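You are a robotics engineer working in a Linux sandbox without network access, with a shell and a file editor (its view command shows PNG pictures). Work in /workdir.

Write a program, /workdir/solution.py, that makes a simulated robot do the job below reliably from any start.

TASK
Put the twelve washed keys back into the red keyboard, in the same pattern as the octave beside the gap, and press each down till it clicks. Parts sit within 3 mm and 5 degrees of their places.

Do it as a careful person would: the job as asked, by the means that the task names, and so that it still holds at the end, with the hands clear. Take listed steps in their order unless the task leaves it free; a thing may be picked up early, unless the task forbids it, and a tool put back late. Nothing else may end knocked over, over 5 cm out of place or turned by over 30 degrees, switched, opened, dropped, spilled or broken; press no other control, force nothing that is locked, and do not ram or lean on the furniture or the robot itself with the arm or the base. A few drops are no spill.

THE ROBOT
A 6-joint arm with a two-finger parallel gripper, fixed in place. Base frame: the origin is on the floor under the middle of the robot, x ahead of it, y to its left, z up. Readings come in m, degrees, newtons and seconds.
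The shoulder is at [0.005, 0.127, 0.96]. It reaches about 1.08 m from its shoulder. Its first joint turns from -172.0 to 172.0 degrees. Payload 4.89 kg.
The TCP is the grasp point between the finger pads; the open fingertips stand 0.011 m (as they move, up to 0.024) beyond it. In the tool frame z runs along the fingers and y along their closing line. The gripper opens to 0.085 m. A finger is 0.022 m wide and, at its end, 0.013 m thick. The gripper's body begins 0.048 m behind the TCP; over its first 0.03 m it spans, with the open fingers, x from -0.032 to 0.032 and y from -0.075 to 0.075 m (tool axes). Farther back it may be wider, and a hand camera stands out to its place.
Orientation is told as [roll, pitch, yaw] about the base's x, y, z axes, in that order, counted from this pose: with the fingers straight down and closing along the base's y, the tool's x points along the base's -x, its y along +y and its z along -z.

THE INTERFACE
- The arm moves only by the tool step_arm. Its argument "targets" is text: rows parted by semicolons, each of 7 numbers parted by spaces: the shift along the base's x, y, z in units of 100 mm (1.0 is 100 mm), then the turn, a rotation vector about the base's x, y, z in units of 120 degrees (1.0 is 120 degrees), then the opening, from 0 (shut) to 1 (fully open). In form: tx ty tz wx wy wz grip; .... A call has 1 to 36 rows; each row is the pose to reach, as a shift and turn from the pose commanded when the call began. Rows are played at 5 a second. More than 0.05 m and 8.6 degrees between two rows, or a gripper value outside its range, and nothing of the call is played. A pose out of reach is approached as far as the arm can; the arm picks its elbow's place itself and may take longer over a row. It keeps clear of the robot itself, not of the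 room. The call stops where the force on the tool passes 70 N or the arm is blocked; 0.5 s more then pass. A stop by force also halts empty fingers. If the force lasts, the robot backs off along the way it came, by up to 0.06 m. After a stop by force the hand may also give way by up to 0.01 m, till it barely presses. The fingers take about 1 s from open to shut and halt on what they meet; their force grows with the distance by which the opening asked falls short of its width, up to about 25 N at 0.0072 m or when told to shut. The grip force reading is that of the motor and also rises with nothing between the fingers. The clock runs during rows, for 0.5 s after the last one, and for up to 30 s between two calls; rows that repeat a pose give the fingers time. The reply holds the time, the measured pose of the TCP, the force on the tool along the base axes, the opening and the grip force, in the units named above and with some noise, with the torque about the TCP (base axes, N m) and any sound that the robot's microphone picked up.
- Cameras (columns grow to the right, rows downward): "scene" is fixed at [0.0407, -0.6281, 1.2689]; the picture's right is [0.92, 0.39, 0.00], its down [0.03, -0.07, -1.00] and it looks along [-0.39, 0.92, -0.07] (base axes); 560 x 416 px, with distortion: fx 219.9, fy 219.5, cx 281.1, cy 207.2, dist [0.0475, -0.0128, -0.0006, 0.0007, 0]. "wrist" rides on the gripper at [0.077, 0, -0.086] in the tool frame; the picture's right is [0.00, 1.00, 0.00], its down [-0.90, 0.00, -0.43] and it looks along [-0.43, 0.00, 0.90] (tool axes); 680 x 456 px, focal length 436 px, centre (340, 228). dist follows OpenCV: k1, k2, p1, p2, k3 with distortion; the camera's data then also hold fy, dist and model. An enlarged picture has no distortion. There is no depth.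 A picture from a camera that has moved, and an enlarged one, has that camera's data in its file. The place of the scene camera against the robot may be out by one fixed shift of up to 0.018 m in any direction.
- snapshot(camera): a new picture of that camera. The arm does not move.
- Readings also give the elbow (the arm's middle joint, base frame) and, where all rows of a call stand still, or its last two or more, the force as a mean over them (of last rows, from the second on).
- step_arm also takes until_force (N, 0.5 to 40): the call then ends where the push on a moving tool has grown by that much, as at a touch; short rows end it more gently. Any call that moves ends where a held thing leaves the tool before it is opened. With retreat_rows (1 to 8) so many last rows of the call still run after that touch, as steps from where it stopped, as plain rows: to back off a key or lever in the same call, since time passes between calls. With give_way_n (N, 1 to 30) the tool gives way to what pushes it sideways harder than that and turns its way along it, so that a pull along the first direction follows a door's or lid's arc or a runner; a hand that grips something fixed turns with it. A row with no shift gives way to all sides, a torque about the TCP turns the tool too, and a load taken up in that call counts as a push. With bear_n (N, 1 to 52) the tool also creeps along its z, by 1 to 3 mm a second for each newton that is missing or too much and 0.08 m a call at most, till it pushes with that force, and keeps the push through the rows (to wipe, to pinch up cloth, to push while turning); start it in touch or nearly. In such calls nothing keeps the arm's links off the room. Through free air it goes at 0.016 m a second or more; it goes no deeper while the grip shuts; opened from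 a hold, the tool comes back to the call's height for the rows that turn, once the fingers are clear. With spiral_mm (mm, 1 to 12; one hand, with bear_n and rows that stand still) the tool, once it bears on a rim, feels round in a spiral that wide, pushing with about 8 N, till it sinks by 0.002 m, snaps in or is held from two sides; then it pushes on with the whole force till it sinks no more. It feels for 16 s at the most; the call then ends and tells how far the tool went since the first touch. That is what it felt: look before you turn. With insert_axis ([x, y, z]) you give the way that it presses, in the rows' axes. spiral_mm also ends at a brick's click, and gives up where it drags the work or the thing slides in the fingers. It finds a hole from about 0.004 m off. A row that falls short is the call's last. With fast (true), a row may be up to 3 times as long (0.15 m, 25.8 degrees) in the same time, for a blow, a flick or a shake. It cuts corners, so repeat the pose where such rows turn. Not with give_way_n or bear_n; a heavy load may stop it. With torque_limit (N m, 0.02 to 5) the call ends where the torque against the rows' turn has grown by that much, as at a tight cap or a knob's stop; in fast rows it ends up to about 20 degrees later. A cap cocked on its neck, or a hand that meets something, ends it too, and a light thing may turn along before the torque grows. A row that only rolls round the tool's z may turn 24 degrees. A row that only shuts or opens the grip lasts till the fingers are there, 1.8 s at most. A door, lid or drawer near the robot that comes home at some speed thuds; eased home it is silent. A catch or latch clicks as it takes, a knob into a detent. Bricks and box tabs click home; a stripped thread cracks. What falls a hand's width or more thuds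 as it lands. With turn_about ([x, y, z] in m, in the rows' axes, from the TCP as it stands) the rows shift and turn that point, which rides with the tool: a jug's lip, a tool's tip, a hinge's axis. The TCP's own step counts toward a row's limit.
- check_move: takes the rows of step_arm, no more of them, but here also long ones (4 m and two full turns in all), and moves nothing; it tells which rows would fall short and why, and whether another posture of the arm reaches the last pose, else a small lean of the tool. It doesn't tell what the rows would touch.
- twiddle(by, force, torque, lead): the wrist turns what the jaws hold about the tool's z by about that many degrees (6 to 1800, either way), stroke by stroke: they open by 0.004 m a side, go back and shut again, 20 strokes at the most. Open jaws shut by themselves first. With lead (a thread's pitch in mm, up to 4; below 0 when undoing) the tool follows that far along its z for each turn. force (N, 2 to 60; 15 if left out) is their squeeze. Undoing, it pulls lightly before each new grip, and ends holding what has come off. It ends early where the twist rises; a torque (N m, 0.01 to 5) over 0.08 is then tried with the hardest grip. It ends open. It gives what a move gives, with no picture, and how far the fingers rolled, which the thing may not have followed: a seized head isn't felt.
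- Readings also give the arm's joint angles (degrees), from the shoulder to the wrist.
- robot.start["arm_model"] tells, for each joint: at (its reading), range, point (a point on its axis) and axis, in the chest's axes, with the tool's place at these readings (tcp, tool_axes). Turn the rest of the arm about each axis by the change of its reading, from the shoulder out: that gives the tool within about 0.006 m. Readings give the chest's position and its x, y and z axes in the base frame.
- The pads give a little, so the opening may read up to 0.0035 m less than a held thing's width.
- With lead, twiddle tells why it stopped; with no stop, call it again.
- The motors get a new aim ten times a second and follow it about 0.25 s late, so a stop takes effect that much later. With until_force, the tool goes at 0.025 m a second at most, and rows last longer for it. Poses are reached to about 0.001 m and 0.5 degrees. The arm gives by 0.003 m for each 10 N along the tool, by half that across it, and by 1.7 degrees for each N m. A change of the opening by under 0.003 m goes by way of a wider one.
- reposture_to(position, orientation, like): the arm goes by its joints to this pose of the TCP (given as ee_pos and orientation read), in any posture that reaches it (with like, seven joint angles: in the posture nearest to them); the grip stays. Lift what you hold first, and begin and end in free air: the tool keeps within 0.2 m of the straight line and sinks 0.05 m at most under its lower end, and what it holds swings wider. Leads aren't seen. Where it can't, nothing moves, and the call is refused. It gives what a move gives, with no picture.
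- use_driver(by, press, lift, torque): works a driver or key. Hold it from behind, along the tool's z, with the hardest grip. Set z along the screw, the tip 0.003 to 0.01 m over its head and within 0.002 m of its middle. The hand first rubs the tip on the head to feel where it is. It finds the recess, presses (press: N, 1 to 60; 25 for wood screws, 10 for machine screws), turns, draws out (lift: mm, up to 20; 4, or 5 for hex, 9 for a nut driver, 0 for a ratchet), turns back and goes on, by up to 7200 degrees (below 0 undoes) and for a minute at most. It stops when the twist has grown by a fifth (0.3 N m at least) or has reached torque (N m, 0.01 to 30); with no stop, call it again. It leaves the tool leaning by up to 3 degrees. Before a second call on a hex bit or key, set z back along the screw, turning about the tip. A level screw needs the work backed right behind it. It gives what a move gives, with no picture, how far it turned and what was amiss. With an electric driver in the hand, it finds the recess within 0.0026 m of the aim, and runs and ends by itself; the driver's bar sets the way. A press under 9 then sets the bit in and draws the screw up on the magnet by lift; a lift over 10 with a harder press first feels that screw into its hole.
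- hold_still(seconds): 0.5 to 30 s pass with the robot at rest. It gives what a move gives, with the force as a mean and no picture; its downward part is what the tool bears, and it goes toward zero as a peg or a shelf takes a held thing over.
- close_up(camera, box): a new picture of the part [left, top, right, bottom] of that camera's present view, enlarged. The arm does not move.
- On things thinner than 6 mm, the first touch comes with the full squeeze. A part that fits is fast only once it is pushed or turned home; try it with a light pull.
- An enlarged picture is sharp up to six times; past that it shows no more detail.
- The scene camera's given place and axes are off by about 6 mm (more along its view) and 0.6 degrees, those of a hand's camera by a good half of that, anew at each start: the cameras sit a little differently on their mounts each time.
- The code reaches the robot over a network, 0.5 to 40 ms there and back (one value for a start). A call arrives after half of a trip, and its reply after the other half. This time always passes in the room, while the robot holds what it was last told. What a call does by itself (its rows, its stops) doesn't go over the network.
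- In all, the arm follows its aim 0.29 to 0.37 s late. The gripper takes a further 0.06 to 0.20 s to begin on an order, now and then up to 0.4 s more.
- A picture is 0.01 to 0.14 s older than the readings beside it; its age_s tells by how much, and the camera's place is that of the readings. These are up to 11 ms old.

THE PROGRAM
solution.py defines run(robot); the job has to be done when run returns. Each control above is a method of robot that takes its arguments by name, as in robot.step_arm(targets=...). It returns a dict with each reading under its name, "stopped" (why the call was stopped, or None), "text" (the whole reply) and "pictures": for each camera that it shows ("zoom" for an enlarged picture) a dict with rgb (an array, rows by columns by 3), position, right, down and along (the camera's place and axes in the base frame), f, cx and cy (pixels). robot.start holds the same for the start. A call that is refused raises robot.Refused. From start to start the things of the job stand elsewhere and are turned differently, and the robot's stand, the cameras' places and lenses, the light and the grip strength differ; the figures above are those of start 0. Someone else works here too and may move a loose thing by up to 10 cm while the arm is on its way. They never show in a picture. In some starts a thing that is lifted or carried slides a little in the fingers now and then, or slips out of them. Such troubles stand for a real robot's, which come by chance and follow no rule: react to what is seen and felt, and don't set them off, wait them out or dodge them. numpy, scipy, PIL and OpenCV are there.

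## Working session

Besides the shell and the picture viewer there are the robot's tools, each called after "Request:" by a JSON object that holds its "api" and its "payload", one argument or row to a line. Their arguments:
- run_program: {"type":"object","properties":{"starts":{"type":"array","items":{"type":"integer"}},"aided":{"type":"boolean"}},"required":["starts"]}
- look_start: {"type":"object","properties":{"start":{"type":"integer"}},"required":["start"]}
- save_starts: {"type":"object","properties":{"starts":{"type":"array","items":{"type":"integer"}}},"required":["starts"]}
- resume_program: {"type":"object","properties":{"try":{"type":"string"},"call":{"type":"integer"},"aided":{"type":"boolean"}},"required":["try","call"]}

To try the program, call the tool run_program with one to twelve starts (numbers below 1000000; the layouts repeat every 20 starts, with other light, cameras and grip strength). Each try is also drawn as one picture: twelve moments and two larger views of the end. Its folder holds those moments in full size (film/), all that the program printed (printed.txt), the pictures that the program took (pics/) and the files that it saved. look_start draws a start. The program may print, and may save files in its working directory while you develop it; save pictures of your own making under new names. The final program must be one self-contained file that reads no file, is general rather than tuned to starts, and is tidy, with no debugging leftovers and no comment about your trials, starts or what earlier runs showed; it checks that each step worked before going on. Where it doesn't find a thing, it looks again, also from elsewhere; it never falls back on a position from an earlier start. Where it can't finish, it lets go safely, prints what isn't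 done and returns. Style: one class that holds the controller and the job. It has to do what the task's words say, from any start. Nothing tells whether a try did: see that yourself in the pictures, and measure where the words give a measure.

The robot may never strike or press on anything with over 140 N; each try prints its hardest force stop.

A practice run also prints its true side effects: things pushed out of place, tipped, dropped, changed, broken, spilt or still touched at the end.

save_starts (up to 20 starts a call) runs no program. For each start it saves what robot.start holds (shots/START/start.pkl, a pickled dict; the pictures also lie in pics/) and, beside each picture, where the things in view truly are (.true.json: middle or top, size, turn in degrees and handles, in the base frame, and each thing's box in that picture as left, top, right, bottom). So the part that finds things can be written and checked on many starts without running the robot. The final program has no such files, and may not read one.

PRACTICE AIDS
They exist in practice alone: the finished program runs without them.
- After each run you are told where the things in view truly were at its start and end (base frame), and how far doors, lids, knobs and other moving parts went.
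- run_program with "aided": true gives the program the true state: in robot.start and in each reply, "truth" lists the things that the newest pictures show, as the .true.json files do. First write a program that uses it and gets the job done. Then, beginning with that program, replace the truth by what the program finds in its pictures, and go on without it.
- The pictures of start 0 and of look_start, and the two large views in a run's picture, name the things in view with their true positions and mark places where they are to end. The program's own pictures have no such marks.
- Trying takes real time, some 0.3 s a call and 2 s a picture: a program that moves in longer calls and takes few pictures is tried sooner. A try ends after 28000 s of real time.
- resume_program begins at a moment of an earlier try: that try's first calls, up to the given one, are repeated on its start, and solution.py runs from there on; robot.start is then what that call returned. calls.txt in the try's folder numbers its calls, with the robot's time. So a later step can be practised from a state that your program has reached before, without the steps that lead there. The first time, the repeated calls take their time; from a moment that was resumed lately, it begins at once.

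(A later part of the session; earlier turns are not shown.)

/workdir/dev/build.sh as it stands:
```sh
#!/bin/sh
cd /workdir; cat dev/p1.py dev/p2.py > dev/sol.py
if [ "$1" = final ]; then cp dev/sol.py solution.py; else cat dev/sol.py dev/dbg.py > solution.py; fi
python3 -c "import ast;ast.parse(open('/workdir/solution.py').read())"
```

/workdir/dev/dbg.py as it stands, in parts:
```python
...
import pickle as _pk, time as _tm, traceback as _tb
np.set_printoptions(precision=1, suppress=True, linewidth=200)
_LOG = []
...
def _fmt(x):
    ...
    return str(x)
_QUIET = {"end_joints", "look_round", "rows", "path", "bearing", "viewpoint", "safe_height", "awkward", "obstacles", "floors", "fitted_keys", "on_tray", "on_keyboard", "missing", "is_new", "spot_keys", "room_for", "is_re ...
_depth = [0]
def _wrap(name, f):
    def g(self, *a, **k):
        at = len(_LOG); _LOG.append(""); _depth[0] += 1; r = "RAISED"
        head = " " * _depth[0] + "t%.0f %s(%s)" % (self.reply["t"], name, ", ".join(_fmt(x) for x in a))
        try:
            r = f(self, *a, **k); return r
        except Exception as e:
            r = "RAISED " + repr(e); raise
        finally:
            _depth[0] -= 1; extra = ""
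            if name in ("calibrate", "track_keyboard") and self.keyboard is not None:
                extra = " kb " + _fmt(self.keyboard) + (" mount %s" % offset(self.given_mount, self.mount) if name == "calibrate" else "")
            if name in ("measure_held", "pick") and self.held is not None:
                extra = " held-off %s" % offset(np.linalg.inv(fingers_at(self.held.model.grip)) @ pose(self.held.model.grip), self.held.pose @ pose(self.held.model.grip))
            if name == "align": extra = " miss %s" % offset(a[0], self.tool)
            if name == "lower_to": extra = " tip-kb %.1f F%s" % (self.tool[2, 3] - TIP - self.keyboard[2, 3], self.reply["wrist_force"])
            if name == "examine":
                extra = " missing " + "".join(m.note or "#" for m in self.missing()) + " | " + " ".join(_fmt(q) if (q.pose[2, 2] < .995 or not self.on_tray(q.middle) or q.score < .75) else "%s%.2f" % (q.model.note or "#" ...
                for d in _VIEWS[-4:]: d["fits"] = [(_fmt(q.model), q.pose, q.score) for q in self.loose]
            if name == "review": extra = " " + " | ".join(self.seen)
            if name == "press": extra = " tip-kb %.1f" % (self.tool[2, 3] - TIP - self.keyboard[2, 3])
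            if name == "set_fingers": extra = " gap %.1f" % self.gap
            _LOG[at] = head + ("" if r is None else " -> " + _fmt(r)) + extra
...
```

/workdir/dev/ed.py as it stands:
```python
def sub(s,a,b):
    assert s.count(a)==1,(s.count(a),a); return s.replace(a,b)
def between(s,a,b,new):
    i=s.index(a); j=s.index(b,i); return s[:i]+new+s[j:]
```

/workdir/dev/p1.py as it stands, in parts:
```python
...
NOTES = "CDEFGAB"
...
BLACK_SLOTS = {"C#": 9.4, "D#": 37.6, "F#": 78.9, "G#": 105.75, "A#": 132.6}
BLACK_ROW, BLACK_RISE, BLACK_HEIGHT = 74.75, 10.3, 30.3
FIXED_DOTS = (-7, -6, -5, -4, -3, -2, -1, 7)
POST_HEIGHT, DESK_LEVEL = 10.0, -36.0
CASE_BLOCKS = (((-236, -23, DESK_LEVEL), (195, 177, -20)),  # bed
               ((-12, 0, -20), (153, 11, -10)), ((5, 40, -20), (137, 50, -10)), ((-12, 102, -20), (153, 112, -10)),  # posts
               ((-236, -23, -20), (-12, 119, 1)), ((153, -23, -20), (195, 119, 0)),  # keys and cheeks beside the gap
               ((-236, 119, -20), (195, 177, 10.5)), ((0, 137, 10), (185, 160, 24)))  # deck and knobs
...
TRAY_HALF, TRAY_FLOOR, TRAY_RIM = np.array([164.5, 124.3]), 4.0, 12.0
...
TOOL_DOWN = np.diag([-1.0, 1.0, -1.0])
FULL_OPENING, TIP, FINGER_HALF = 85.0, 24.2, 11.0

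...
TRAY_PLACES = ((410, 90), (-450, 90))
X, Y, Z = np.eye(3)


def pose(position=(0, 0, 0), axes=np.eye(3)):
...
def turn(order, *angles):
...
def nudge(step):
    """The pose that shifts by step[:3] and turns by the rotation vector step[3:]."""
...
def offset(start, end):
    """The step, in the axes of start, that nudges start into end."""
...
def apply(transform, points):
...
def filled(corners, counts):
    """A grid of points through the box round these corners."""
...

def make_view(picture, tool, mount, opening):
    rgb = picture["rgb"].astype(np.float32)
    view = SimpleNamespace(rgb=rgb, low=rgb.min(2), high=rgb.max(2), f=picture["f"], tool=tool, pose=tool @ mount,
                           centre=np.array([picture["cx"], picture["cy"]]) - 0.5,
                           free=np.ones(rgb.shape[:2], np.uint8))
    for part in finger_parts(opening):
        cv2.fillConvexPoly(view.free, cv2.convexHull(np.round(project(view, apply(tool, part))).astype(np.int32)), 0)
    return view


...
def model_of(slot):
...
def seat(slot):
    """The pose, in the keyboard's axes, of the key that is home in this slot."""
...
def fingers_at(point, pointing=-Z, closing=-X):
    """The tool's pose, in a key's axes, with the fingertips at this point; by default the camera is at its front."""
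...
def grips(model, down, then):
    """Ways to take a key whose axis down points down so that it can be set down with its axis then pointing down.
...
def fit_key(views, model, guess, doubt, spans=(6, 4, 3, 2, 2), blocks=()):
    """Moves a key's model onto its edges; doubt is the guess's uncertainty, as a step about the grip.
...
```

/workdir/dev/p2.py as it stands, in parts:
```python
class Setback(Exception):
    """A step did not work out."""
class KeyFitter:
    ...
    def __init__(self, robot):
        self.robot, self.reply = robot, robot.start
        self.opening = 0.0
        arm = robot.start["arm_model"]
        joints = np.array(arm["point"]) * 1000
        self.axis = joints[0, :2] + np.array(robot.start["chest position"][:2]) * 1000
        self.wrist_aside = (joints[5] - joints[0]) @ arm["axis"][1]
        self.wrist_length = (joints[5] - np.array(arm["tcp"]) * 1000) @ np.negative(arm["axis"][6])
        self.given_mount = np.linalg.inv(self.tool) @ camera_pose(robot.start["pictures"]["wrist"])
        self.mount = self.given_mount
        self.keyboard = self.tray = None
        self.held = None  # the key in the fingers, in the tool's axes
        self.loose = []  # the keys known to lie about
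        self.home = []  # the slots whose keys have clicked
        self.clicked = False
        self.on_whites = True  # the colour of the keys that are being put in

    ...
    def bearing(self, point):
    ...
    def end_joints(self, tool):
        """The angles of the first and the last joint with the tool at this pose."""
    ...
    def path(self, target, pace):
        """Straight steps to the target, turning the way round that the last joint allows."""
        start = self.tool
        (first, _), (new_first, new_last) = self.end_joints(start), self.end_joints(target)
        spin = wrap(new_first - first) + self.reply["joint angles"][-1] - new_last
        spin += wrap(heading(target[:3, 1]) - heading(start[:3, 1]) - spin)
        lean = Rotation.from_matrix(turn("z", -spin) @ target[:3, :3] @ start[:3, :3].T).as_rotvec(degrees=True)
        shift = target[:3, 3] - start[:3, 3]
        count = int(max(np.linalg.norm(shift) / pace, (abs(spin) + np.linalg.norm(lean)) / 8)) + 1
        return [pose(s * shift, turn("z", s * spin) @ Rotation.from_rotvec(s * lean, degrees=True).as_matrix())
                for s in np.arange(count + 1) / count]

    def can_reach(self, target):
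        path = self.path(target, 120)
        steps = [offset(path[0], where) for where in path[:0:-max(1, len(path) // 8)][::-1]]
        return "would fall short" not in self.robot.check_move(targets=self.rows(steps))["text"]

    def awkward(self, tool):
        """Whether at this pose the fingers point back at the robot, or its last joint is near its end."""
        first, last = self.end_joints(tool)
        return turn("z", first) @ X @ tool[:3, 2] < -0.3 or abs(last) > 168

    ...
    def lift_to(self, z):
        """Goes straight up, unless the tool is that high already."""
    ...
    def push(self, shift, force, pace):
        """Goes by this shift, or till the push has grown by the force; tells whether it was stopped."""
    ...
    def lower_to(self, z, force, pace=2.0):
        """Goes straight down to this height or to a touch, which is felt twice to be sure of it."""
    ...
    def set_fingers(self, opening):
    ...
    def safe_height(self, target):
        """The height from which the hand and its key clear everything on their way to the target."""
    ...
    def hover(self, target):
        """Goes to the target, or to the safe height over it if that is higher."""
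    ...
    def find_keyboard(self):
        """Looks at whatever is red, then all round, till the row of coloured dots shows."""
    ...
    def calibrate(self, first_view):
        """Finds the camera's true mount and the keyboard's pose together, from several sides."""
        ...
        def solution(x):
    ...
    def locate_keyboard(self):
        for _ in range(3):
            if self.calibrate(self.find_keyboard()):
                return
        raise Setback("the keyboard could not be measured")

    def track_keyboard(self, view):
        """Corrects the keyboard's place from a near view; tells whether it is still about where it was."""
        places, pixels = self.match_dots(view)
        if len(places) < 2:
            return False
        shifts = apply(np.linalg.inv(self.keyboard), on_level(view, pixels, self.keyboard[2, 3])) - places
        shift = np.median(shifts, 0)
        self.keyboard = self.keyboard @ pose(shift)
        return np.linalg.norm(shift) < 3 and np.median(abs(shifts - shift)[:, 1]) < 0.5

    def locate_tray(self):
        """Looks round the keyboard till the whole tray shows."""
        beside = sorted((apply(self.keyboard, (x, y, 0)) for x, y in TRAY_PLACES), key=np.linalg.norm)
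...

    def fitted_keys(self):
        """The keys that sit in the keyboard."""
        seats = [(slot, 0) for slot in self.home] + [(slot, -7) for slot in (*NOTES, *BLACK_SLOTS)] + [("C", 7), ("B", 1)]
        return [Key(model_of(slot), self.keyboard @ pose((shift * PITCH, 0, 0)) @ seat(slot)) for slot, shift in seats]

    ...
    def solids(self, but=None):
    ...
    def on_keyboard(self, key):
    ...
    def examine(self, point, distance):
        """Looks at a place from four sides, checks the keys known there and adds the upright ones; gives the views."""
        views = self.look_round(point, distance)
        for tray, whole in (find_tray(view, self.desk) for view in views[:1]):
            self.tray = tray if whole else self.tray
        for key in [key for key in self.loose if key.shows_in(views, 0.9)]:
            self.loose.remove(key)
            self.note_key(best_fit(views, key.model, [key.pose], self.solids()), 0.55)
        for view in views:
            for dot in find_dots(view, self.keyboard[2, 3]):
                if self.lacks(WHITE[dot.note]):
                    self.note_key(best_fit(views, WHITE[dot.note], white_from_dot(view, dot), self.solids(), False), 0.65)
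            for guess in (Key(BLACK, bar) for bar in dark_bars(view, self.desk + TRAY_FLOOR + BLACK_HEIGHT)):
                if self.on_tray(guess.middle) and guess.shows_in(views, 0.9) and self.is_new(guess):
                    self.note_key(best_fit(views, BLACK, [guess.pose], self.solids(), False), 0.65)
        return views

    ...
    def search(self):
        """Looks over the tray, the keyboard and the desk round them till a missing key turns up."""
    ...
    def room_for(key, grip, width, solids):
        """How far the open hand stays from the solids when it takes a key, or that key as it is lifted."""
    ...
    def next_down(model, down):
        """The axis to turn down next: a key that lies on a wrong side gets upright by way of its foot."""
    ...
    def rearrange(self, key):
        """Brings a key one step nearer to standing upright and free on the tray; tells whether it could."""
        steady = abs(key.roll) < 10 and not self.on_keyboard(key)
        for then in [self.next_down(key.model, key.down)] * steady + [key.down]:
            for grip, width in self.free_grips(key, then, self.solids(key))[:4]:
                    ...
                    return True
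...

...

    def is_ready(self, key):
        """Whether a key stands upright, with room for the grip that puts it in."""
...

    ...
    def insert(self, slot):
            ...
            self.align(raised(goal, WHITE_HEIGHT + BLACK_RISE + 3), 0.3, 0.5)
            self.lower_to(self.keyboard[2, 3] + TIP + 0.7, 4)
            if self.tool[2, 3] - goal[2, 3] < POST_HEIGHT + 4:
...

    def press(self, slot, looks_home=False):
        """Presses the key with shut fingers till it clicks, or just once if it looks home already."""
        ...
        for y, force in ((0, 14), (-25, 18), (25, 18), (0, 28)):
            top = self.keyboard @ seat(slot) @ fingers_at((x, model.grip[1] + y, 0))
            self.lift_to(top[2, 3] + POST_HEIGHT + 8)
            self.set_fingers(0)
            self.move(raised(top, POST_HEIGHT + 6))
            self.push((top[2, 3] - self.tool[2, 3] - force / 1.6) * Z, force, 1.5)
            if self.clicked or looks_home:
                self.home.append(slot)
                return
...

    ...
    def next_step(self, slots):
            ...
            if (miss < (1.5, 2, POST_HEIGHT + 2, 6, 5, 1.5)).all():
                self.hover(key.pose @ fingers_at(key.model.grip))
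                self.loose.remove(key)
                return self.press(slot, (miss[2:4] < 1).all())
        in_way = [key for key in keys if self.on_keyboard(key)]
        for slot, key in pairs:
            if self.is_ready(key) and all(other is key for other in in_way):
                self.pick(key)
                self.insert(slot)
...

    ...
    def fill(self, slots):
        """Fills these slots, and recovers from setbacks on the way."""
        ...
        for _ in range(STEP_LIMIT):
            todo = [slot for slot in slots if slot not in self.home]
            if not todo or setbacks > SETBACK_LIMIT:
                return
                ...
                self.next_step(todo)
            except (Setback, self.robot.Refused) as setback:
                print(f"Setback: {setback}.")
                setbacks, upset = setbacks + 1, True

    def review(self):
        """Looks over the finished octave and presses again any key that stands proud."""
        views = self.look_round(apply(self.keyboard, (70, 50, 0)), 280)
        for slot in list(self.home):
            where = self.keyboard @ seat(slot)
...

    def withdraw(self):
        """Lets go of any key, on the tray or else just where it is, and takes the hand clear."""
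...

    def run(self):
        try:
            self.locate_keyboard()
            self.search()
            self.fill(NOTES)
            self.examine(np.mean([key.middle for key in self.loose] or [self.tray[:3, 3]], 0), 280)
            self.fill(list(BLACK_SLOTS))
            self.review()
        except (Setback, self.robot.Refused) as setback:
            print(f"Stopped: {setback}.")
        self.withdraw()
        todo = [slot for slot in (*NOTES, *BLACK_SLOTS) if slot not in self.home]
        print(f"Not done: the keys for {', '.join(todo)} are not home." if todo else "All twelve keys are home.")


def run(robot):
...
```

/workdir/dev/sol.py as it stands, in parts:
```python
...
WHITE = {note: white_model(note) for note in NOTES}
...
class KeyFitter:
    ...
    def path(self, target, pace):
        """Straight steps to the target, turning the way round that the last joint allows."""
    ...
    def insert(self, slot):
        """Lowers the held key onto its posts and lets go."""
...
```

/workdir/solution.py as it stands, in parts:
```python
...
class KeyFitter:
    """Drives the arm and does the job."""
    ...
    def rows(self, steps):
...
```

View /workdir/pics/a.png

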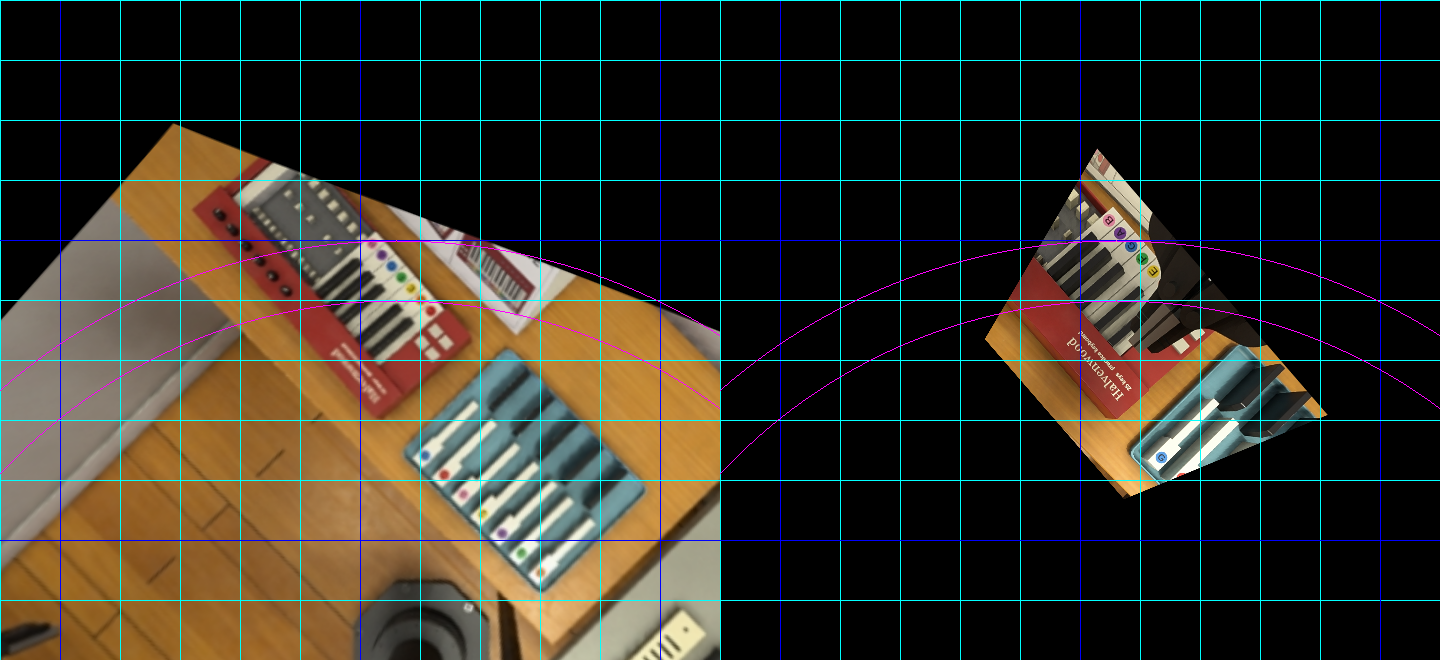

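```bash
cd /workdir/dev; cat > e2.py <<'E'
from ed import *
s=open('p1.py').read()
s=sub(s,"FULL_OPENING, TIP, FINGER_HALF = 85.0, 24.2, 11.0","FULL_OPENING, TIP, FINGER_HALF, FINGER_THICKNESS = 85.0, 24.2, 11.0, 13.0")
s=sub(s,"X, Y, Z = np.eye(3)\n","""REACH_MARGIN, TRAY_NUDGE = 14.0, 36.0
X, Y, Z = np.eye(3)

# The ways to slide the keyboard, each with the places where the fingers start for it and for the way back.
SLIDES = ((Y, (20, 88, -8), (-20, 215, -18)),
          (-X, (12, 77, -15), (-270, 77, -18)),
          (X, (129, 77, -15), (230, 77, -18)))
""")
s=sub(s,"def make_view(",'''def lowest_tip(axes):
    """From the TCP to the lowest point of the shut fingertips, or to their middle if they are level."""
    return axes @ (*np.clip(-20 * axes[2, :2], -1, 1) * (FINGER_HALF, FINGER_THICKNESS), TIP)


def tipped(tool, axis, angle):
    """The tool leant about this axis, with the fingers' lowest point where their middle was."""
    axes = nudge(np.r_[0, 0, 0, angle * axis])[:3, :3] @ tool[:3, :3]
    return pose(apply(tool, TIP * Z) - lowest_tip(axes), axes)


def make_view(''')
open('p1.py','w').write(s)
s=open('p2.py').read()
s=sub(s,"        steady = abs(key.roll) < 10 and not self.on_keyboard(key)\n        for then in [self.next_down(key.model, key.down)] * steady + [key.down]:",
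"        steady = abs(key.roll) < 10 and not self.on_keyboard(key)\n        for then in (self.next_down(key.model, key.down), key.down) if steady else (key.down,):")
s=sub(s,"        self.held = None  # the key in","        self.grips = {}  # for each slot in reach, the tool's pose in its key's axes\n        self.held = None  # the key in")
s=sub(s,'''    def awkward(self, tool):''','''    def well_in_reach(self, target):
        return self.can_reach(pose(turn("z", self.bearing(target[:3, 3])) @ X * REACH_MARGIN) @ target)

    def reaching(self, tool):
        """This upright pose of the shut fingers, leant outward as far as the arm's reach asks."""
        for lean in (0, 15, 30, 45):
            target = tipped(tool, turn("z", self.bearing(tool[:3, 3])) @ -Y, lean)
            if self.well_in_reach(target):
                return target
        raise Setback("a place is out of the arm's reach")

    def awkward(self, tool):''')
s=sub(s,"""            if self.calibrate(self.find_keyboard()):
                return
        raise Setback("the keyboard could not be measured")
""",'''            if self.calibrate(self.find_keyboard()):
                self.grips = {slot: grip for slot in SLOTS if (grip := self.grip_for(slot)) is not None}
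                return
        raise Setback("the keyboard could not be measured")

    def grip_for(self, slot):
        """The most upright and central grip with which the arm reaches this slot, or None."""
        model, place = model_of(slot), self.keyboard @ seat(slot)
        outward = np.sign(place[:2, 1] @ (place[:2, 3] - self.axis))
        for lean, inward in FAR_GRIPS[:2 if outward > 0 else None]:
            point = model.grip - outward * inward * model.length * Y
            grip = tipped(fingers_at(point), outward * X, lean)
            if self.well_in_reach(place @ grip):
                return grip
        return None
''')
s=sub(s,"    def fitted_keys(self):",'''    def slide_keyboard(self, start, way, distance):
        """Slides the keyboard with the shut fingers, from a place and along a way that are given in its axes."""
        self.opening = 0
        tool, way = self.reaching(self.keyboard @ fingers_at(np.array(start))), self.keyboard[:3, :3] @ way
        self.hover(tool)
        self.lower_to(tool[2, 3], 5, 3)
        if self.tool[2, 3] < tool[2, 3] + 3 and self.push(45 * way, 5, 2):
            self.push(distance * way, 30, 3)
            self.push(-10 * way, 30, 3)
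        self.locate_keyboard()

    def draw_near(self):
        """Slides the keyboard nearer while slots are out of reach: no further to the desk's edge than the tray
        stands, and so that the tray is at most nudged."""
        for way, hook, _ in SLIDES:
            if len(self.grips) < len(SLOTS) and self.keyboard[:2, :3] @ way @ (self.axis - self.keyboard[:2, 3]) > 0:
                self.locate_tray()
                corners = apply(np.linalg.inv(self.keyboard) @ self.tray, filled(((*TRAY_HALF, 0), (*-TRAY_HALF, 0)), (2, 2, 1)))
                ahead = np.sort(corners @ way) - (np.array(CASE_BLOCKS[0]) @ way).max()
                self.slide_keyboard(hook, way, np.clip(ahead[0] + TRAY_NUDGE if ahead[0] > -10 else ahead[2] + 15, 5, 100))

    def put_back(self, place):
        """Slides the keyboard back till it stands about at this pose."""
        middle = pose(np.mean(CASE_BLOCKS[0], 0))
        for way, _, start in SLIDES[::-1] * 2:
            distance = offset(self.keyboard @ middle, place @ middle)[:3] @ -way
            if distance > 15:
                self.slide_keyboard(start, -way, distance)

    def fitted_keys(self):''')
s=between(s,"    def is_ready(self, key):","        self.loose.remove(key)\n        key = fit_key",'''    def is_ready(self, key, grip):
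        """Whether a key stands upright, with room for this grip."""
        return (key.pose[2, 2] > 0.97 and abs(key.roll) < 5 and abs(self.end_joints(key.pose @ grip)[1]) < WRIST_LIMIT
                and self.room_for(key, grip, key.model.width, self.solids(key)) > 0.8 and self.can_reach(key.pose @ grip))

    def pick(self, key, grip):
        """Takes an upright key after a near look at it."""
        model = key.model
        self.opening = model.width + 8
        self.hover(key.pose @ grip)
''')
s=sub(s,"abs(last) > 168","abs(last) > WRIST_LIMIT")
s=sub(s,"            self.lower_to(self.keyboard[2, 3] + TIP + 0.7, 4)","            self.lower_to(self.keyboard[2, 3] + 0.7 - lowest_tip(goal[:3, :3])[2], 4)")
s=sub(s,"""            top = self.keyboard @ seat(slot) @ fingers_at((x, model.grip[1] + y, 0))
            self.lift_to(top[2, 3] + POST_HEIGHT + 8)
""","""            top = self.reaching(self.keyboard @ seat(slot) @ fingers_at((x, model.grip[1] + y, 0)))
            self.lift_to(self.safe_height(top))
""")
s=sub(s,"            if self.clicked or looks_home:\n","            if (self.clicked or looks_home) and self.tool[2, 3] < top[2, 3] + 2:\n")
s=sub(s,"""                self.hover(key.pose @ fingers_at(key.model.grip))
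                self.loose.remove(key)
""","""                self.loose.remove(key)
""")
s=sub(s,"""            self.lift_to(self.safe_height(top))
            self.set_fingers(0)
""","""            self.lift_to(self.safe_height(top))
            self.opening = 0
            self.hover(top)
""")
s=sub(s,"""            if self.is_ready(key) and all(other is key for other in in_way):
                self.pick(key)""","""            if all(other is key for other in in_way) and self.is_ready(key, self.grips[slot]):
                self.pick(key, self.grips[slot])""")
s=sub(s,"todo = [slot for slot in slots if slot not in self.home]\n            if not","todo = [slot for slot in slots if slot in self.grips and slot not in self.home]\n            if not")
s=between(s,"        for slot in list(self.home):","    def withdraw",'''        for slot in list(self.home) if views else ():
            where = self.keyboard @ seat(slot)
            key = fit_key(views, model_of(slot), where, (1, 1, 4, 2, 1, 1))
            if key.score > 0.3 and key.pose[2, 3] > where[2, 3] + 2:
                self.home.remove(slot)
                self.press(slot, looks_home=True)

''')
s=between(s,"    def run(self):","        except (Setback, self.robot.Refused) as setback:\n            print(f\"Stopped",'''    def run(self):
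        try:
            self.locate_keyboard()
            first_place, too_far = self.keyboard, len(self.grips) < len(SLOTS)
            self.draw_near()
            self.search()
            self.fill(NOTES)
            self.examine(np.mean([key.middle for key in self.loose] or [self.tray[:3, 3]], 0), 280)
            self.fill(list(BLACK_SLOTS))
            self.review()
            if too_far:
                self.put_back(first_place)
''')
s=s.replace("(*NOTES, *BLACK_SLOTS)","SLOTS")
open('p2.py','w').write(s)
s=open('p1.py').read()
s=sub(s,"BLACK_ROW, BLACK_RISE,","SLOTS = (*NOTES, *BLACK_SLOTS)\nBLACK_ROW, BLACK_RISE,")
s=sub(s,"REACH_MARGIN, TRAY_NUDGE = 14.0, 36.0\n","REACH_MARGIN, WRIST_LIMIT, TRAY_NUDGE = 14.0, 168.0, 36.0\nFAR_GRIPS = ((0, 0), (15, 0), (30, 0), (40, 0), (45, 0.18), (45, 0.34))  # lean, shift in key lengths\n")
open('p1.py','w').write(s)
s=open('dbg.py').read()
s=sub(s,'_QUIET = {','_QUIET = {"well_in_reach", "reaching", "grip_for", ')
s=sub(s,'            if name == "review": extra = " " + " | ".join(self.seen)\n','            if name == "locate_keyboard": extra = " leans " + " ".join("%s:%.0f/%.0f" % (q, np.degrees(np.arccos(min(1, -g[2, 2]))), apply(g, TIP * Z)[1]) for q, g in self.grips.items() if g[2, 2] > -.999) + " n=%d" % len(self.grips)\n            if name == "locate_tray": extra = " " + _fmt(self.tray)\n            if name == "push" : extra = " F%s at %s" % (self.reply["wrist_force"], self.tool[:3, 3])\n')
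s=sub(s,'extra = " held-off %s" % offset(np.linalg.inv(fingers_at(self.held.model.grip)) @','extra = " held-off %s" % offset(np.linalg.inv(self._g) @')
s=sub(s,'        try:\n            r = f(self','        if name == "pick": self._g = a[1]\n        try:\n            r = f(self')
s=sub(s,'"tip-kb %.1f F%s"','"tip-kb %.1f F%s"') if 0 else s
s=s.replace('self.tool[2, 3] - TIP - self.keyboard[2, 3]','self.tool[2, 3] + lowest_tip(self.tool[:3, :3])[2] - self.keyboard[2, 3]')
s=sub(s,'np.set_printoptions(','import warnings; warnings.simplefilter("ignore")\nnp.set_printoptions(')
open('dbg.py','w').write(s)
E
python3 e2.py; ./build.sh; sed -i 's/^_QUIET = \(.*\) | set(globals/_QUIET = \1 - {"push"} | set(globals/' ../solution.py; grep -n "^_QUIET" ../solution.py | cut -c1-50
```

```text
1346:_QUIET = {"well_in_reach", "reaching", "grip_
```

Request:
{"api": "run_program", "payload": {
  "starts": [4]
}}

```text
start 4: the program ran to its end; ended at 255 s after 492 calls; force stops 0; side effects: none; picture: runs/023_start4/film.png
truly, at the start (base frame, m): practice keyboard middle [-0.025, 0.928, 0.75], turned 131.0 degrees; red dot key middle [0.185, 0.648, 0.734], turned -45.0 degrees; orange dot key middle [0.34, 0.493, 0.734], turned -45.0 degrees; yellow dot key middle [0.247, 0.586, 0.734], turned -45.0 degrees; green dot key middle [0.309, 0.524, 0.734], turned -45.0 degrees; blue dot key middle [0.153, 0.68, 0.734], turned -45.0 degrees; purple dot key middle [0.278, 0.555, 0.734], turned -45.0 degrees; pink dot key middle [0.216, 0.617, 0.734], turned -45.0 degrees; black key middle [0.252, 0.747, 0.739], turned -45.0 degrees; black key middle [0.291, 0.709, 0.739], turned -45.0 degrees; black key middle [0.33, 0.67, 0.739], turned -45.0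 degrees; black key middle [0.369, 0.631, 0.739], turned -45.0 degrees; black key middle [0.408, 0.592, 0.739], turned -45.0 degrees
truly, at the end (base frame, m): practice keyboard middle [0.016, 0.876, 0.75], turned 132.0 degrees; red dot key middle [0.194, 0.641, 0.734], turned -47.0 degrees; orange dot key middle [0.344, 0.479, 0.734], turned -47.0 degrees; yellow dot key middle [0.254, 0.576, 0.734], turned -47.0 degrees; green dot key middle [0.314, 0.512, 0.734], turned -47.0 degrees; blue dot key middle [0.165, 0.673, 0.734], turned -47.0 degrees; purple dot key middle [0.284, 0.544, 0.734], turned -47.0 degrees; pink dot key middle [0.224, 0.608, 0.734], turned -47.0 degrees; black key middle [0.265, 0.737, 0.739], turned -47.0 degrees; black key middle [0.303, 0.697, 0.739], turned -47.0 degrees; black key middle [0.34, 0.657, 0.739], turned -47.0 degrees; black key middle [0.378, 0.616, 0.739], turned -47.0 degrees; black key middle [0.415, 0.576, 0.739], turned -47.0 degrees; keyboard leaflet middle [0.183, 1.061, 0.853], turned -45.0 degrees; drying tray middle [0.288, 0.607, 0.726], turned -47.0 degrees
Stopped: a place is out of the arm's reach.
Not done: the keys for C, D, E, F, G, A, B, C#, D#, F#, G#, A# are not home.
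```

```bash
cd /workdir; cut -c1-220 runs/023_start4/log.txt | sed 's/  */ /g'
```

```text
 t0 locate_keyboard() leans n=0
 t0 find_keyboard() -> view0
 t0 look_from_above([-40.3 912.6 740. ]) -> view0
 t4 calibrate(view0) -> True kb [ 18.7 995.6 756.1][ 0. 0. 131.5] mount [-1.6 -2.4 5. 0. -0.1 -0.4]
 t22 draw_near()
 t22 locate_tray() [278.5 618.3 720.1][ 0. 0. 135.]
 t22 look_from_above([249.4 598.9 756.1]) -> view7
 t33 slide_keyboard([20, 88, -8], [0. 1. 0.], 7.40)
 t40 lower_to(775.81, 5, 3) tip-kb -8.8 F[0.6, -0.1, 0.6]
 t40 push([ -0. -0. -42.2], 5, 3) -> False F[0.0, 0.7, -0.8] at [-62.8 962.8 776.9]
 t44 push([-0. -0. -1.1], 5, 3) -> False F[0.6, -0.1, 0.6] at [-62.7 962.5 775. ]
 t45 push([-33.7 -29.8 0. ], 5, 2) -> True F[-1.5, 0.7, 0.8] at [-82.6 945.9 775.3]
 t49 push([-5.5 -4.9 0. ], 30, 3) -> False F[5.8, 6.5, 1.1] at [-84.7 942.9 776.9]
 t50 push([ 7.5 6.6 -0. ], 30, 3) -> False F[-0.4, -0.5, -0.7] at [-80. 948.2 775.3]
 t52 locate_keyboard() leans n=0
 t52 find_keyboard() -> view8
 t52 look_from_above([ 18.7 995.6 756.1]) -> view8
 t64 calibrate(view8) -> True kb [ 15.4 993.7 756.4][ 0. 0. 132.2] mount [-1.8 -2.8 4.6 -0.1 -0.1 -0.4]
 t81 locate_tray() [278.8 618.5 720.4][ 0. 0. 135.1]
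 t81 look_from_above([250.8 599.8 756.4]) -> view15
 t93 slide_keyboard([12, 77, -15], [-1. -0. -0.], 84.35)
 t100 lower_to(769.17, 5, 3) tip-kb -16.6 F[0.2, 0.2, 0.5]
 t100 push([ -0. -0. -49.5], 5, 3) -> False F[0.2, 0.2, 0.5] at [-49.8 961.2 767.6]
 t105 push([ 30.2 -33.4 0. ], 5, 2) -> True F[0.2, 0.3, 1.1] at [-42.3 952.8 767.5]
 t107 push([ 56.6 -62.5 0. ], 30, 3) -> False F[-9.2, 10.5, 4.2] at [ 9.7 892.8 771.7]
 t114 push([-6.7 7.4 -0. ], 30, 3) -> False F[1.7, -3.4, 7.8] at [ 8.7 896.7 771. ]
 t116 locate_keyboard() leans n=0
 t116 find_keyboard() -> view16
 t116 look_from_above([ 15.4 993.7 756.4]) -> view16
 t127 calibrate(view16) -> True kb [ 60.2 944. 756.3][ 0. 0. 131.5] mount [-1.2 -2.9 4.8 -0.1 -0.2 -0.3]
 t146 search()
 t146 locate_tray() [287.6 607.3 720.3][ 0. 0. 132.9]
 t146 look_from_above([290.7 547.2 756.3]) -> view23
 t158 seek([287.6 607.3 745.3], 420)
 t158 examine([287.6 607.3 745.3], 420) -> [view24, view25, view26, view27] missing | E1.10 A1.06 F1.09 C1.10 B1.04 G1.10 #0.83 #0.80 #0.82 #0.94 #0.89 D0.95
 t168 examine([289.5 609.7 736.2], 280) -> [view28, view29, view30, view31] missing | E1.10 A1.06 F1.09 C1.10 B1.04 G1.10 #0.94 D0.95 #0.82 #0.89 blk[377.1 616.8 754.4][ 0.2 0.1 -47. ]q0.74 #0.77
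 t191 review()
 t207 put_back([ 18.7 995.6 756.1][ 0. 0. 131.5]) -> RAISED Setback("a place is out of the arm's reach")
 t207 slide_keyboard([-270, 77, -18], [1. 0. 0.], 66.07)
 t215 lower_to(762.48, 5, 3) tip-kb -12.6 F[-0.6, 0.4, 0.5]
 t215 push([ -0. -0. -55.8], 5, 3) -> True F[0.9, -0.4, 0.4] at [182.1 691.2 767.9]
 t219 push([-0. -0. -5.4], 5, 3) -> True F[-0.6, 0.4, 0.5] at [182.1 691.3 767.9]
 t220 locate_keyboard() leans n=0
 t220 find_keyboard() -> view36
 t220 look_from_above([ 60.2 944. 756.3]) -> view36
 t229 calibrate(view36) -> True kb [ 59.9 943.8 756. ][ 0. 0. 131.5] mount [-1.7 -3. 4.9 -0.1 -0.1 -0.4]
 t247 slide_keyboard([-270, 77, -18], [1. 0. 0.], 66.18) -> RAISED Setback("a place is out of the arm's reach")
 t247 withdraw()
 t247 free_hand() -> [125.9 884.2 745. ]
cpu 36 views 43
```

```bash
cd /workdir/dev; cat > e3.py <<'E'
from ed import *
s=open('p2.py').read()
s=between(s,"        count = int(max(np.linalg.norm(shift) / pace","    def can_reach",'''        far = max(np.linalg.norm(end[:2, 3] - self.axis) for end in (start, target)) > FAR
        bow = turn("z", self.bearing(start[:3, 3] + shift / 2)) @ -X * min(2 * abs(spin), 180) * far
        count = int(max((np.linalg.norm(shift) + 4 * np.linalg.norm(bow)) / pace, (abs(spin) + np.linalg.norm(lean)) / 8)) + 1
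        return [pose(s * shift + 4 * s * (1 - s) * bow, turn("z", s * spin) @ nudge(np.r_[0, 0, 0, s * lean])[:3, :3])
                for s in np.arange(count + 1) / count]

''')
s=sub(s,'''"""Straight steps to the target, turning the way round that the last joint allows."""''','''"""Steps to the target that turn the way round that the last joint allows; far out, a turn bows inward."""''')
s=sub(s,'''        tool, way = self.reaching(self.keyboard @ fingers_at(np.array(start))), self.keyboard[:3, :3] @ way
''','''        tools = [self.keyboard @ fingers_at(np.array(start), -Z, np.cross(up, way)) for up in (Z, -Z)]
        tool, way = self.reaching(min(tools, key=self.awkward)), self.keyboard[:3, :3] @ way
''')
s=sub(s,"ahead[2] + 15, 5, 100)","ahead[2] + OVERHANG, 5, 100)")
s=between(s,'''        """Slides the keyboard nearer while''',"        for way, hook",'''        """Slides the keyboard nearer while slots are out of reach.

        It at most nudges the tray, and goes only a little further towards the desk's edge than the tray stands.
        """
''')
open('p2.py','w').write(s)
s=open('p1.py').read()
s=sub(s,"REACH_MARGIN, WRIST_LIMIT, TRAY_NUDGE = 14.0, 168.0, 36.0","FAR, REACH_MARGIN, WRIST_LIMIT, TRAY_NUDGE, OVERHANG = 880.0, 14.0, 168.0, 40.0, 55.0")
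s=s.replace("(12, 77, -15)","(12, 77, -13)").replace("(129, 77, -15)","(129, 77, -13)")
open('p1.py','w').write(s)
E
python3 e3.py; cat > b4.sh <<'E'
#!/bin/sh
cd /workdir/dev; ./build.sh; sed -i 's/^_QUIET = \(.*\) | set(globals/_QUIET = \1 - {"push"} | set(globals/' ../solution.py
E
chmod +x b4.sh; ./b4.sh
```

```text
(no output)
```

Request:
{"api": "run_program", "payload": {
  "starts": [4]
}}

```text
start 4: the program ran to its end; ended at 364 s after 704 calls; force stops 0; side effects: none; picture: runs/024_start4/film.png
truly, at the start (base frame, m): practice keyboard middle [-0.025, 0.928, 0.75], turned 131.0 degrees; red dot key middle [0.185, 0.648, 0.734], turned -45.0 degrees; orange dot key middle [0.34, 0.493, 0.734], turned -45.0 degrees; yellow dot key middle [0.247, 0.586, 0.734], turned -45.0 degrees; green dot key middle [0.309, 0.524, 0.734], turned -45.0 degrees; blue dot key middle [0.153, 0.68, 0.734], turned -45.0 degrees; purple dot key middle [0.278, 0.555, 0.734], turned -45.0 degrees; pink dot key middle [0.216, 0.617, 0.734], turned -45.0 degrees; black key middle [0.252, 0.747, 0.739], turned -45.0 degrees; black key middle [0.291, 0.709, 0.739], turned -45.0 degrees; black key middle [0.33, 0.67, 0.739], turned -45.0 degrees; black key middle [0.369, 0.631, 0.739], turned -45.0 degrees; black key middle [0.408, 0.592, 0.739], turned -45.0 degrees
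truly, at the end (base frame, m): practice keyboard middle [0.032, 0.864, 0.75], turned 134.0 degrees; red dot key middle [0.207, 0.627, 0.734], turned -45.0 degrees; orange dot key middle [0.362, 0.471, 0.734], turned -45.0 degrees; yellow dot key middle [0.269, 0.565, 0.734], turned -45.0 degrees; green dot key middle [0.331, 0.502, 0.734], turned -45.0 degrees; blue dot key middle [0.176, 0.658, 0.734], turned -45.0 degrees; purple dot key middle [0.3, 0.533, 0.734], turned -45.0 degrees; pink dot key middle [0.238, 0.596, 0.734], turned -45.0 degrees; black key middle [0.274, 0.725, 0.739], turned -45.0 degrees; black key middle [0.313, 0.687, 0.739], turned -45.0 degrees; black key middle [0.352, 0.648, 0.739], turned -45.0 degrees; black key middle [0.391, 0.609, 0.739], turned -45.0 degrees; black key middle [0.43, 0.57, 0.739], turned -45.0 degrees; keyboard leaflet middle [0.183, 1.061, 0.853], turned -45.0 degrees; drying tray middle [0.303, 0.596, 0.726], turned -45.0 degrees
Not done: the keys for C, D, E, F, G, A, B, C#, D#, F#, G#, A# are not home.
```

```bash
cd /workdir; cut -c1-200 runs/024_start4/log.txt | sed 's/  */ /g' | grep -v "look_from\|find_key\|examine"; python3 - <<'E'
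import sys,pickle; sys.path.insert(0,'/workdir/dev')
from sol import *
np.set_printoptions(precision=2,suppress=True)
print(tipped(fingers_at(WHITE['C'].grip),-X,30), lowest_tip(tipped(fingers_at(WHITE['C'].grip),-X,30)[:3,:3]))
E
```

```text
 t0 locate_keyboard() leans n=0
 t4 calibrate(view0) -> True kb [ 18.7 995.7 756. ][ 0. 0. 131.5] mount [-1.6 -2.6 5.1 -0. -0.1 -0.4]
 t23 draw_near()
 t23 locate_tray() [278.4 618.5 720. ][ 0. 0. 135.]
 t37 slide_keyboard([20, 88, -8], [0. 1. 0.], 47.21)
 t47 lower_to(775.76, 5, 3) tip-kb -8.3 F[0.0, 0.7, -0.8]
 t47 push([ -0. -0. -43.5], 5, 3) -> False F[0.0, 0.7, -0.8] at [-59.6 962.8 775.4]
 t50 push([-33.7 -29.8 0. ], 5, 2) -> True F[1.3, 0.1, 0.5] at [-80.2 943.5 775.6]
 t55 push([-35.4 -31.3 0. ], 30, 3) -> False F[9.6, 9.8, 8.4] at [-110.7 916.2 780.2]
 t59 push([ 7.5 6.6 -0. ], 30, 3) -> False F[-0.4, 1.0, -0.2] at [-109.1 919.4 775. ]
 t60 locate_keyboard() leans n=0
 t73 calibrate(view8) -> True kb [-17.6 978.5 755.9][ 0. 0. 137.3] mount [-1.9 -2.8 5.2 -0.1 -0.1 -0.4]
 t92 locate_tray() [278.8 618.7 719.9][ 0. 0. 135.]
 t106 slide_keyboard([12, 77, -13], [-1. -0. -0.], 96.40)
 t115 lower_to(770.62, 5, 3) tip-kb -13.6 F[0.2, 0.7, -0.4]
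 t115 push([ -0. -0. -48.3], 5, 3) -> False F[0.2, 0.7, -0.4] at [-76.7 940.6 770. ]
 t119 push([ 33.1 -30.5 0. ], 5, 2) -> True F[-0.1, 0.1, 0.4] at [-59.8 925.8 770.2]
 t123 push([ 70.9 -65.3 0. ], 30, 3) -> False F[-8.8, 10.3, 2.6] at [ 7.1 862.5 771.7]
 t130 push([-7.4 6.8 -0. ], 30, 3) -> False F[0.0, -0.8, 0.2] at [ 2.8 865.8 769.4]
 t132 locate_keyboard() leans n=0
 t153 calibrate(view20) -> True kb [ 51.3 914.2 756. ][ 0. 0. 135.3] mount [-1.5 -3.2 5. -0.2 -0.1 -0.5]
 t171 search()
 t171 locate_tray() [301.9 597.1 720. ][ 0. 0. 135.4]
 t184 seek([301.9 597.1 745. ], 420)
 t216 review()
 t233 put_back([ 18.7 995.7 756. ][ 0. 0. 131.5])
 t233 slide_keyboard([-270, 77, -18], [1. 0. 0.], 85.67)
 t237 lower_to(762.24, 5, 3) tip-kb -12.5 F[-0.3, 0.0, -0.1]
 t237 push([ -0. -0. -57.3], 5, 3) -> True F[-0.5, 1.1, 0.0] at [189.3 668.7 767.7]
 t242 push([-0. -0. -5.5], 5, 3) -> True F[-0.3, 0.0, -0.1] at [189.3 668.6 767.7]
 t243 locate_keyboard() leans n=0
 t250 calibrate(view40) -> True kb [ 51.2 914. 755.9][ 0. 0. 135.4] mount [-1.9 -2.6 5.1 0. -0.1 -0.5]
 t268 slide_keyboard([-20, 215, -18], [-0. -1. -0.], 34.03)
 t275 lower_to(762.06, 5, 3) tip-kb -17.5 F[0.0, 0.2, 0.1]
 t275 push([ -0. -0. -51.8], 5, 3) -> False F[0.0, 0.2, 0.1] at [-85.5 748.7 762.6]
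 t280 push([31.6 32. 0. ], 5, 2) -> True F[-1.3, -0.3, 0.1] at [-67.3 766.1 763.8]
 t284 push([23.9 24.2 0. ], 30, 3) -> False F[-7.8, -7.5, 2.7] at [-47.4 787.1 763.6]
 t287 push([-7. -7.1 -0. ], 30, 3) -> False F[0.1, 0.0, 0.0] at [-49.8 783.8 763. ]
 t289 locate_keyboard() leans n=0
 t295 calibrate(view47) -> True kb [ 72.3 933.8 756.2][ 0. 0. 134.6] mount [-1.8 -2.6 4.6 0. -0.1 -0.4]
 t314 slide_keyboard([-270, 77, -18], [1. 0. 0.], 85.83)
 t327 lower_to(762.35, 5, 3) tip-kb -12.4 F[0.1, -0.1, 0.4]
 t327 push([ -0. -0. -51.5], 5, 3) -> True F[-0.2, 0.0, 1.0] at [207.8 687.5 768. ]
 t331 push([-0. -0. -5.6], 5, 3) -> True F[0.1, -0.1, 0.4] at [207.8 687.4 768. ]
 t332 locate_keyboard() leans n=0
 t339 calibrate(view54) -> True kb [ 72.4 933.8 756.3][ 0. 0. 134.6] mount [-2.3 -2.4 4.7 0. 0. -0.5]
 t358 withdraw()
 t358 free_hand() -> [142.4 877.3 745.3]
cpu 45 views 61
[[ 0.   -1.    0.   -4.47]
 [-0.87  0.   -0.5  47.57]
 [ 0.5   0.   -0.87 15.96]
 [ 0.    0.    0.    1.  ]] [  0.    -2.57 -26.46]
```

```bash
cd /workdir/dev; ./build.sh final; cat >> ../solution.py <<'E'

def run(robot):
    np.set_printoptions(precision=1, suppress=True)
    k = KeyFitter(robot); k.keyboard = pose((51.3, 914.2, 756), turn("z", 135.3))
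    for slot, lean in (("C", 0), ("C", 30), ("B", 45)):
        t = k.keyboard @ seat(slot) @ tipped(fingers_at(WHITE[slot].grip), -X, lean)
        path = k.path(t, 120)
        steps = [offset(path[0], where) for where in path[:0:-max(1, len(path) // 8)][::-1]]
        print(slot, lean, t[:3, 3], k.end_joints(t), len(path), steps[-1])
        print(robot.check_move(targets=k.rows(steps))["text"][:600])
E
```

```text
(no output)
```

Request:
{"api": "run_program", "payload": {
  "starts": [4]
}}

```text
start 4: the program ran to its end; ended at 0 s after 3 calls; force stops 0; side effects: none; picture: runs/025_start4/film.png
truly, at the start (base frame, m): practice keyboard middle [-0.025, 0.928, 0.75], turned 131.0 degrees; red dot key middle [0.185, 0.648, 0.734], turned -45.0 degrees; orange dot key middle [0.34, 0.493, 0.734], turned -45.0 degrees; yellow dot key middle [0.247, 0.586, 0.734], turned -45.0 degrees; green dot key middle [0.309, 0.524, 0.734], turned -45.0 degrees; blue dot key middle [0.153, 0.68, 0.734], turned -45.0 degrees; purple dot key middle [0.278, 0.555, 0.734], turned -45.0 degrees; pink dot key middle [0.216, 0.617, 0.734], turned -45.0 degrees; black key middle [0.252, 0.747, 0.739], turned -45.0 degrees; black key middle [0.291, 0.709, 0.739], turned -45.0 degrees; black key middle [0.33, 0.67, 0.739], turned -45.0 degrees; black key middle [0.369, 0.631, 0.739], turned -45.0 degrees; black key middle [0.408, 0.592, 0.739], turned -45.0 degrees
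truly, at the end (base frame, m): practice keyboard middle [-0.025, 0.928, 0.75], turned 131.0 degrees; red dot key middle [0.185, 0.648, 0.734], turned -45.0 degrees; orange dot key middle [0.34, 0.493, 0.734], turned -45.0 degrees; yellow dot key middle [0.247, 0.586, 0.734], turned -45.0 degrees; green dot key middle [0.309, 0.524, 0.734], turned -45.0 degrees; blue dot key middle [0.153, 0.68, 0.734], turned -45.0 degrees; purple dot key middle [0.278, 0.555, 0.734], turned -45.0 degrees; pink dot key middle [0.216, 0.617, 0.734], turned -45.0 degrees; black key middle [0.252, 0.747, 0.739], turned -45.0 degrees; black key middle [0.291, 0.709, 0.739], turned -45.0 degrees; black key middle [0.33, 0.67, 0.739], turned -45.0 degrees; black key middle [0.369, 0.631, 0.739], turned -45.0 degrees; black key middle [0.408, 0.592, 0.739], turned -45.0 degrees
C 0 [ 22.8 879.1 769.7] (np.float64(83.65900326681542), np.float64(-141.64099673318458)) 30 [ 154.2  424.5 -313.7   -0.     0.1 -134.7]
would fall short: row 9, 10 (row 9: joint 6 at its end (1 is at the shoulder); short by 0.011 m and 67.0 degrees; another posture of the arm reaches the last pose)
C 30 [ 21.  877.2 772. ] (np.float64(89.2814068931562), np.float64(-140.11219960367805)) 33 [ 152.4  422.6 -311.4   35.    14.8 -130.9]
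would fall short: row 7, 8 (row 7: joint 6 at its end (1 is at the shoulder); short by 0.015 m and 72.0 degrees; another posture of the arm reaches the last pose)
B 45 [-90.8 978.3 770.4] (np.float64(98.98674909515799), np.float64(-136.1053169773712)) 35 [  40.6  523.7 -313.    52.2   21.9 -126.2]
would fall short: row 8, 9 (row 8: joint 6 at its end (1 is at the shoulder); short by 0.027 m and 74.0 degrees; another posture of the arm reaches the last pose)
```

```bash
cd /workdir/dev; cat > e4.py <<'E'
from ed import *
s=open('p2.py').read()
s=between(s,"        path = self.path(target, 120)\n","        return \"would fall",'''        path, steps = self.path(target, 120), [np.zeros(6)]
        for where in path[:0:-max(1, len(path) // 10)][::-1]:
            step = offset(path[0], where)
            if np.linalg.norm(step[3:] - steps[-1][3:]) > 180:
                step[3:] *= 1 - 360 / np.linalg.norm(step[3:])
            steps.append(step)
''')
s=sub(s,'check_move(targets=self.rows(steps))','check_move(targets=self.rows(steps[1:]))')
open('p2.py','w').write(s)
E
python3 e4.py; ./build.sh
```

```text
(no output)
```

Request:
{"api": "run_program", "payload": {
  "starts": [4]
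}}

```text
start 4: the program ran to its end; ended at 2430 s after 14605 calls; force stops 0; side effects: none; picture: runs/026_start4/film.png
truly, at the start (base frame, m): practice keyboard middle [-0.025, 0.928, 0.75], turned 131.0 degrees; red dot key middle [0.185, 0.648, 0.734], turned -45.0 degrees; orange dot key middle [0.34, 0.493, 0.734], turned -45.0 degrees; yellow dot key middle [0.247, 0.586, 0.734], turned -45.0 degrees; green dot key middle [0.309, 0.524, 0.734], turned -45.0 degrees; blue dot key middle [0.153, 0.68, 0.734], turned -45.0 degrees; purple dot key middle [0.278, 0.555, 0.734], turned -45.0 degrees; pink dot key middle [0.216, 0.617, 0.734], turned -45.0 degrees; black key middle [0.252, 0.747, 0.739], turned -45.0 degrees; black key middle [0.291, 0.709, 0.739], turned -45.0 degrees; black key middle [0.33, 0.67, 0.739], turned -45.0 degrees; black key middle [0.369, 0.631, 0.739], turned -45.0 degrees; black key middle [0.408, 0.592, 0.739], turned -45.0 degrees
truly, at the end (base frame, m): practice keyboard middle [0.029, 0.866, 0.75], turned 135.0 degrees; red dot key middle [0.034, 0.901, 0.746], turned 135.0 degrees; orange dot key middle [0.017, 0.917, 0.746], turned 135.0 degrees; yellow dot key middle [0.266, 0.567, 0.734], turned -45.0 degrees; green dot key middle [0.331, 0.505, 0.734], turned -44.0 degrees; blue dot key middle [0.173, 0.659, 0.734], turned -44.0 degrees; purple dot key middle [0.299, 0.536, 0.734], turned -44.0 degrees; pink dot key middle [0.236, 0.598, 0.734], turned -44.0 degrees; black key middle [0.009, 0.89, 0.752], turned 135.0 degrees; black key middle [-0.01, 0.91, 0.752], turned 135.0 degrees; black key middle [-0.039, 0.938, 0.752], turned 135.0 degrees; black key middle [-0.059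, 0.958, 0.752], turned 135.0 degrees; keyboard leaflet middle [0.183, 1.061, 0.853], turned -45.0 degrees; drying tray middle [0.301, 0.598, 0.726], turned -44.0 degrees
Setback: the fingers met something beside the key.
Setback: the fingers met something beside the key.
Setback: the fingers met something beside the key.
Setback: the fingers met something beside the key.
Setback: the fingers met something beside the key.
Setback: the fingers met something beside the key.
Setback: the fingers met something beside the key.
Setback: the fingers met something beside the key.
Setback: the fingers met something beside the key.
Setback: the fingers met something beside the key.
Setback: the fingers met something beside the key.
Setback: the key did not click.
Setback: no key can be taken.
Setback: no key can be taken.
Setback: no key can be taken.
Setback: no key can be taken.
Setback: no key can be taken.
Setback: no key can be taken.
Setback: no key can be taken.
Setback: no key can be taken.
Setback: no key can be taken.
Setback: no key can be taken.
Not done: the keys for E, F, G, A, B, A# are not home.
```

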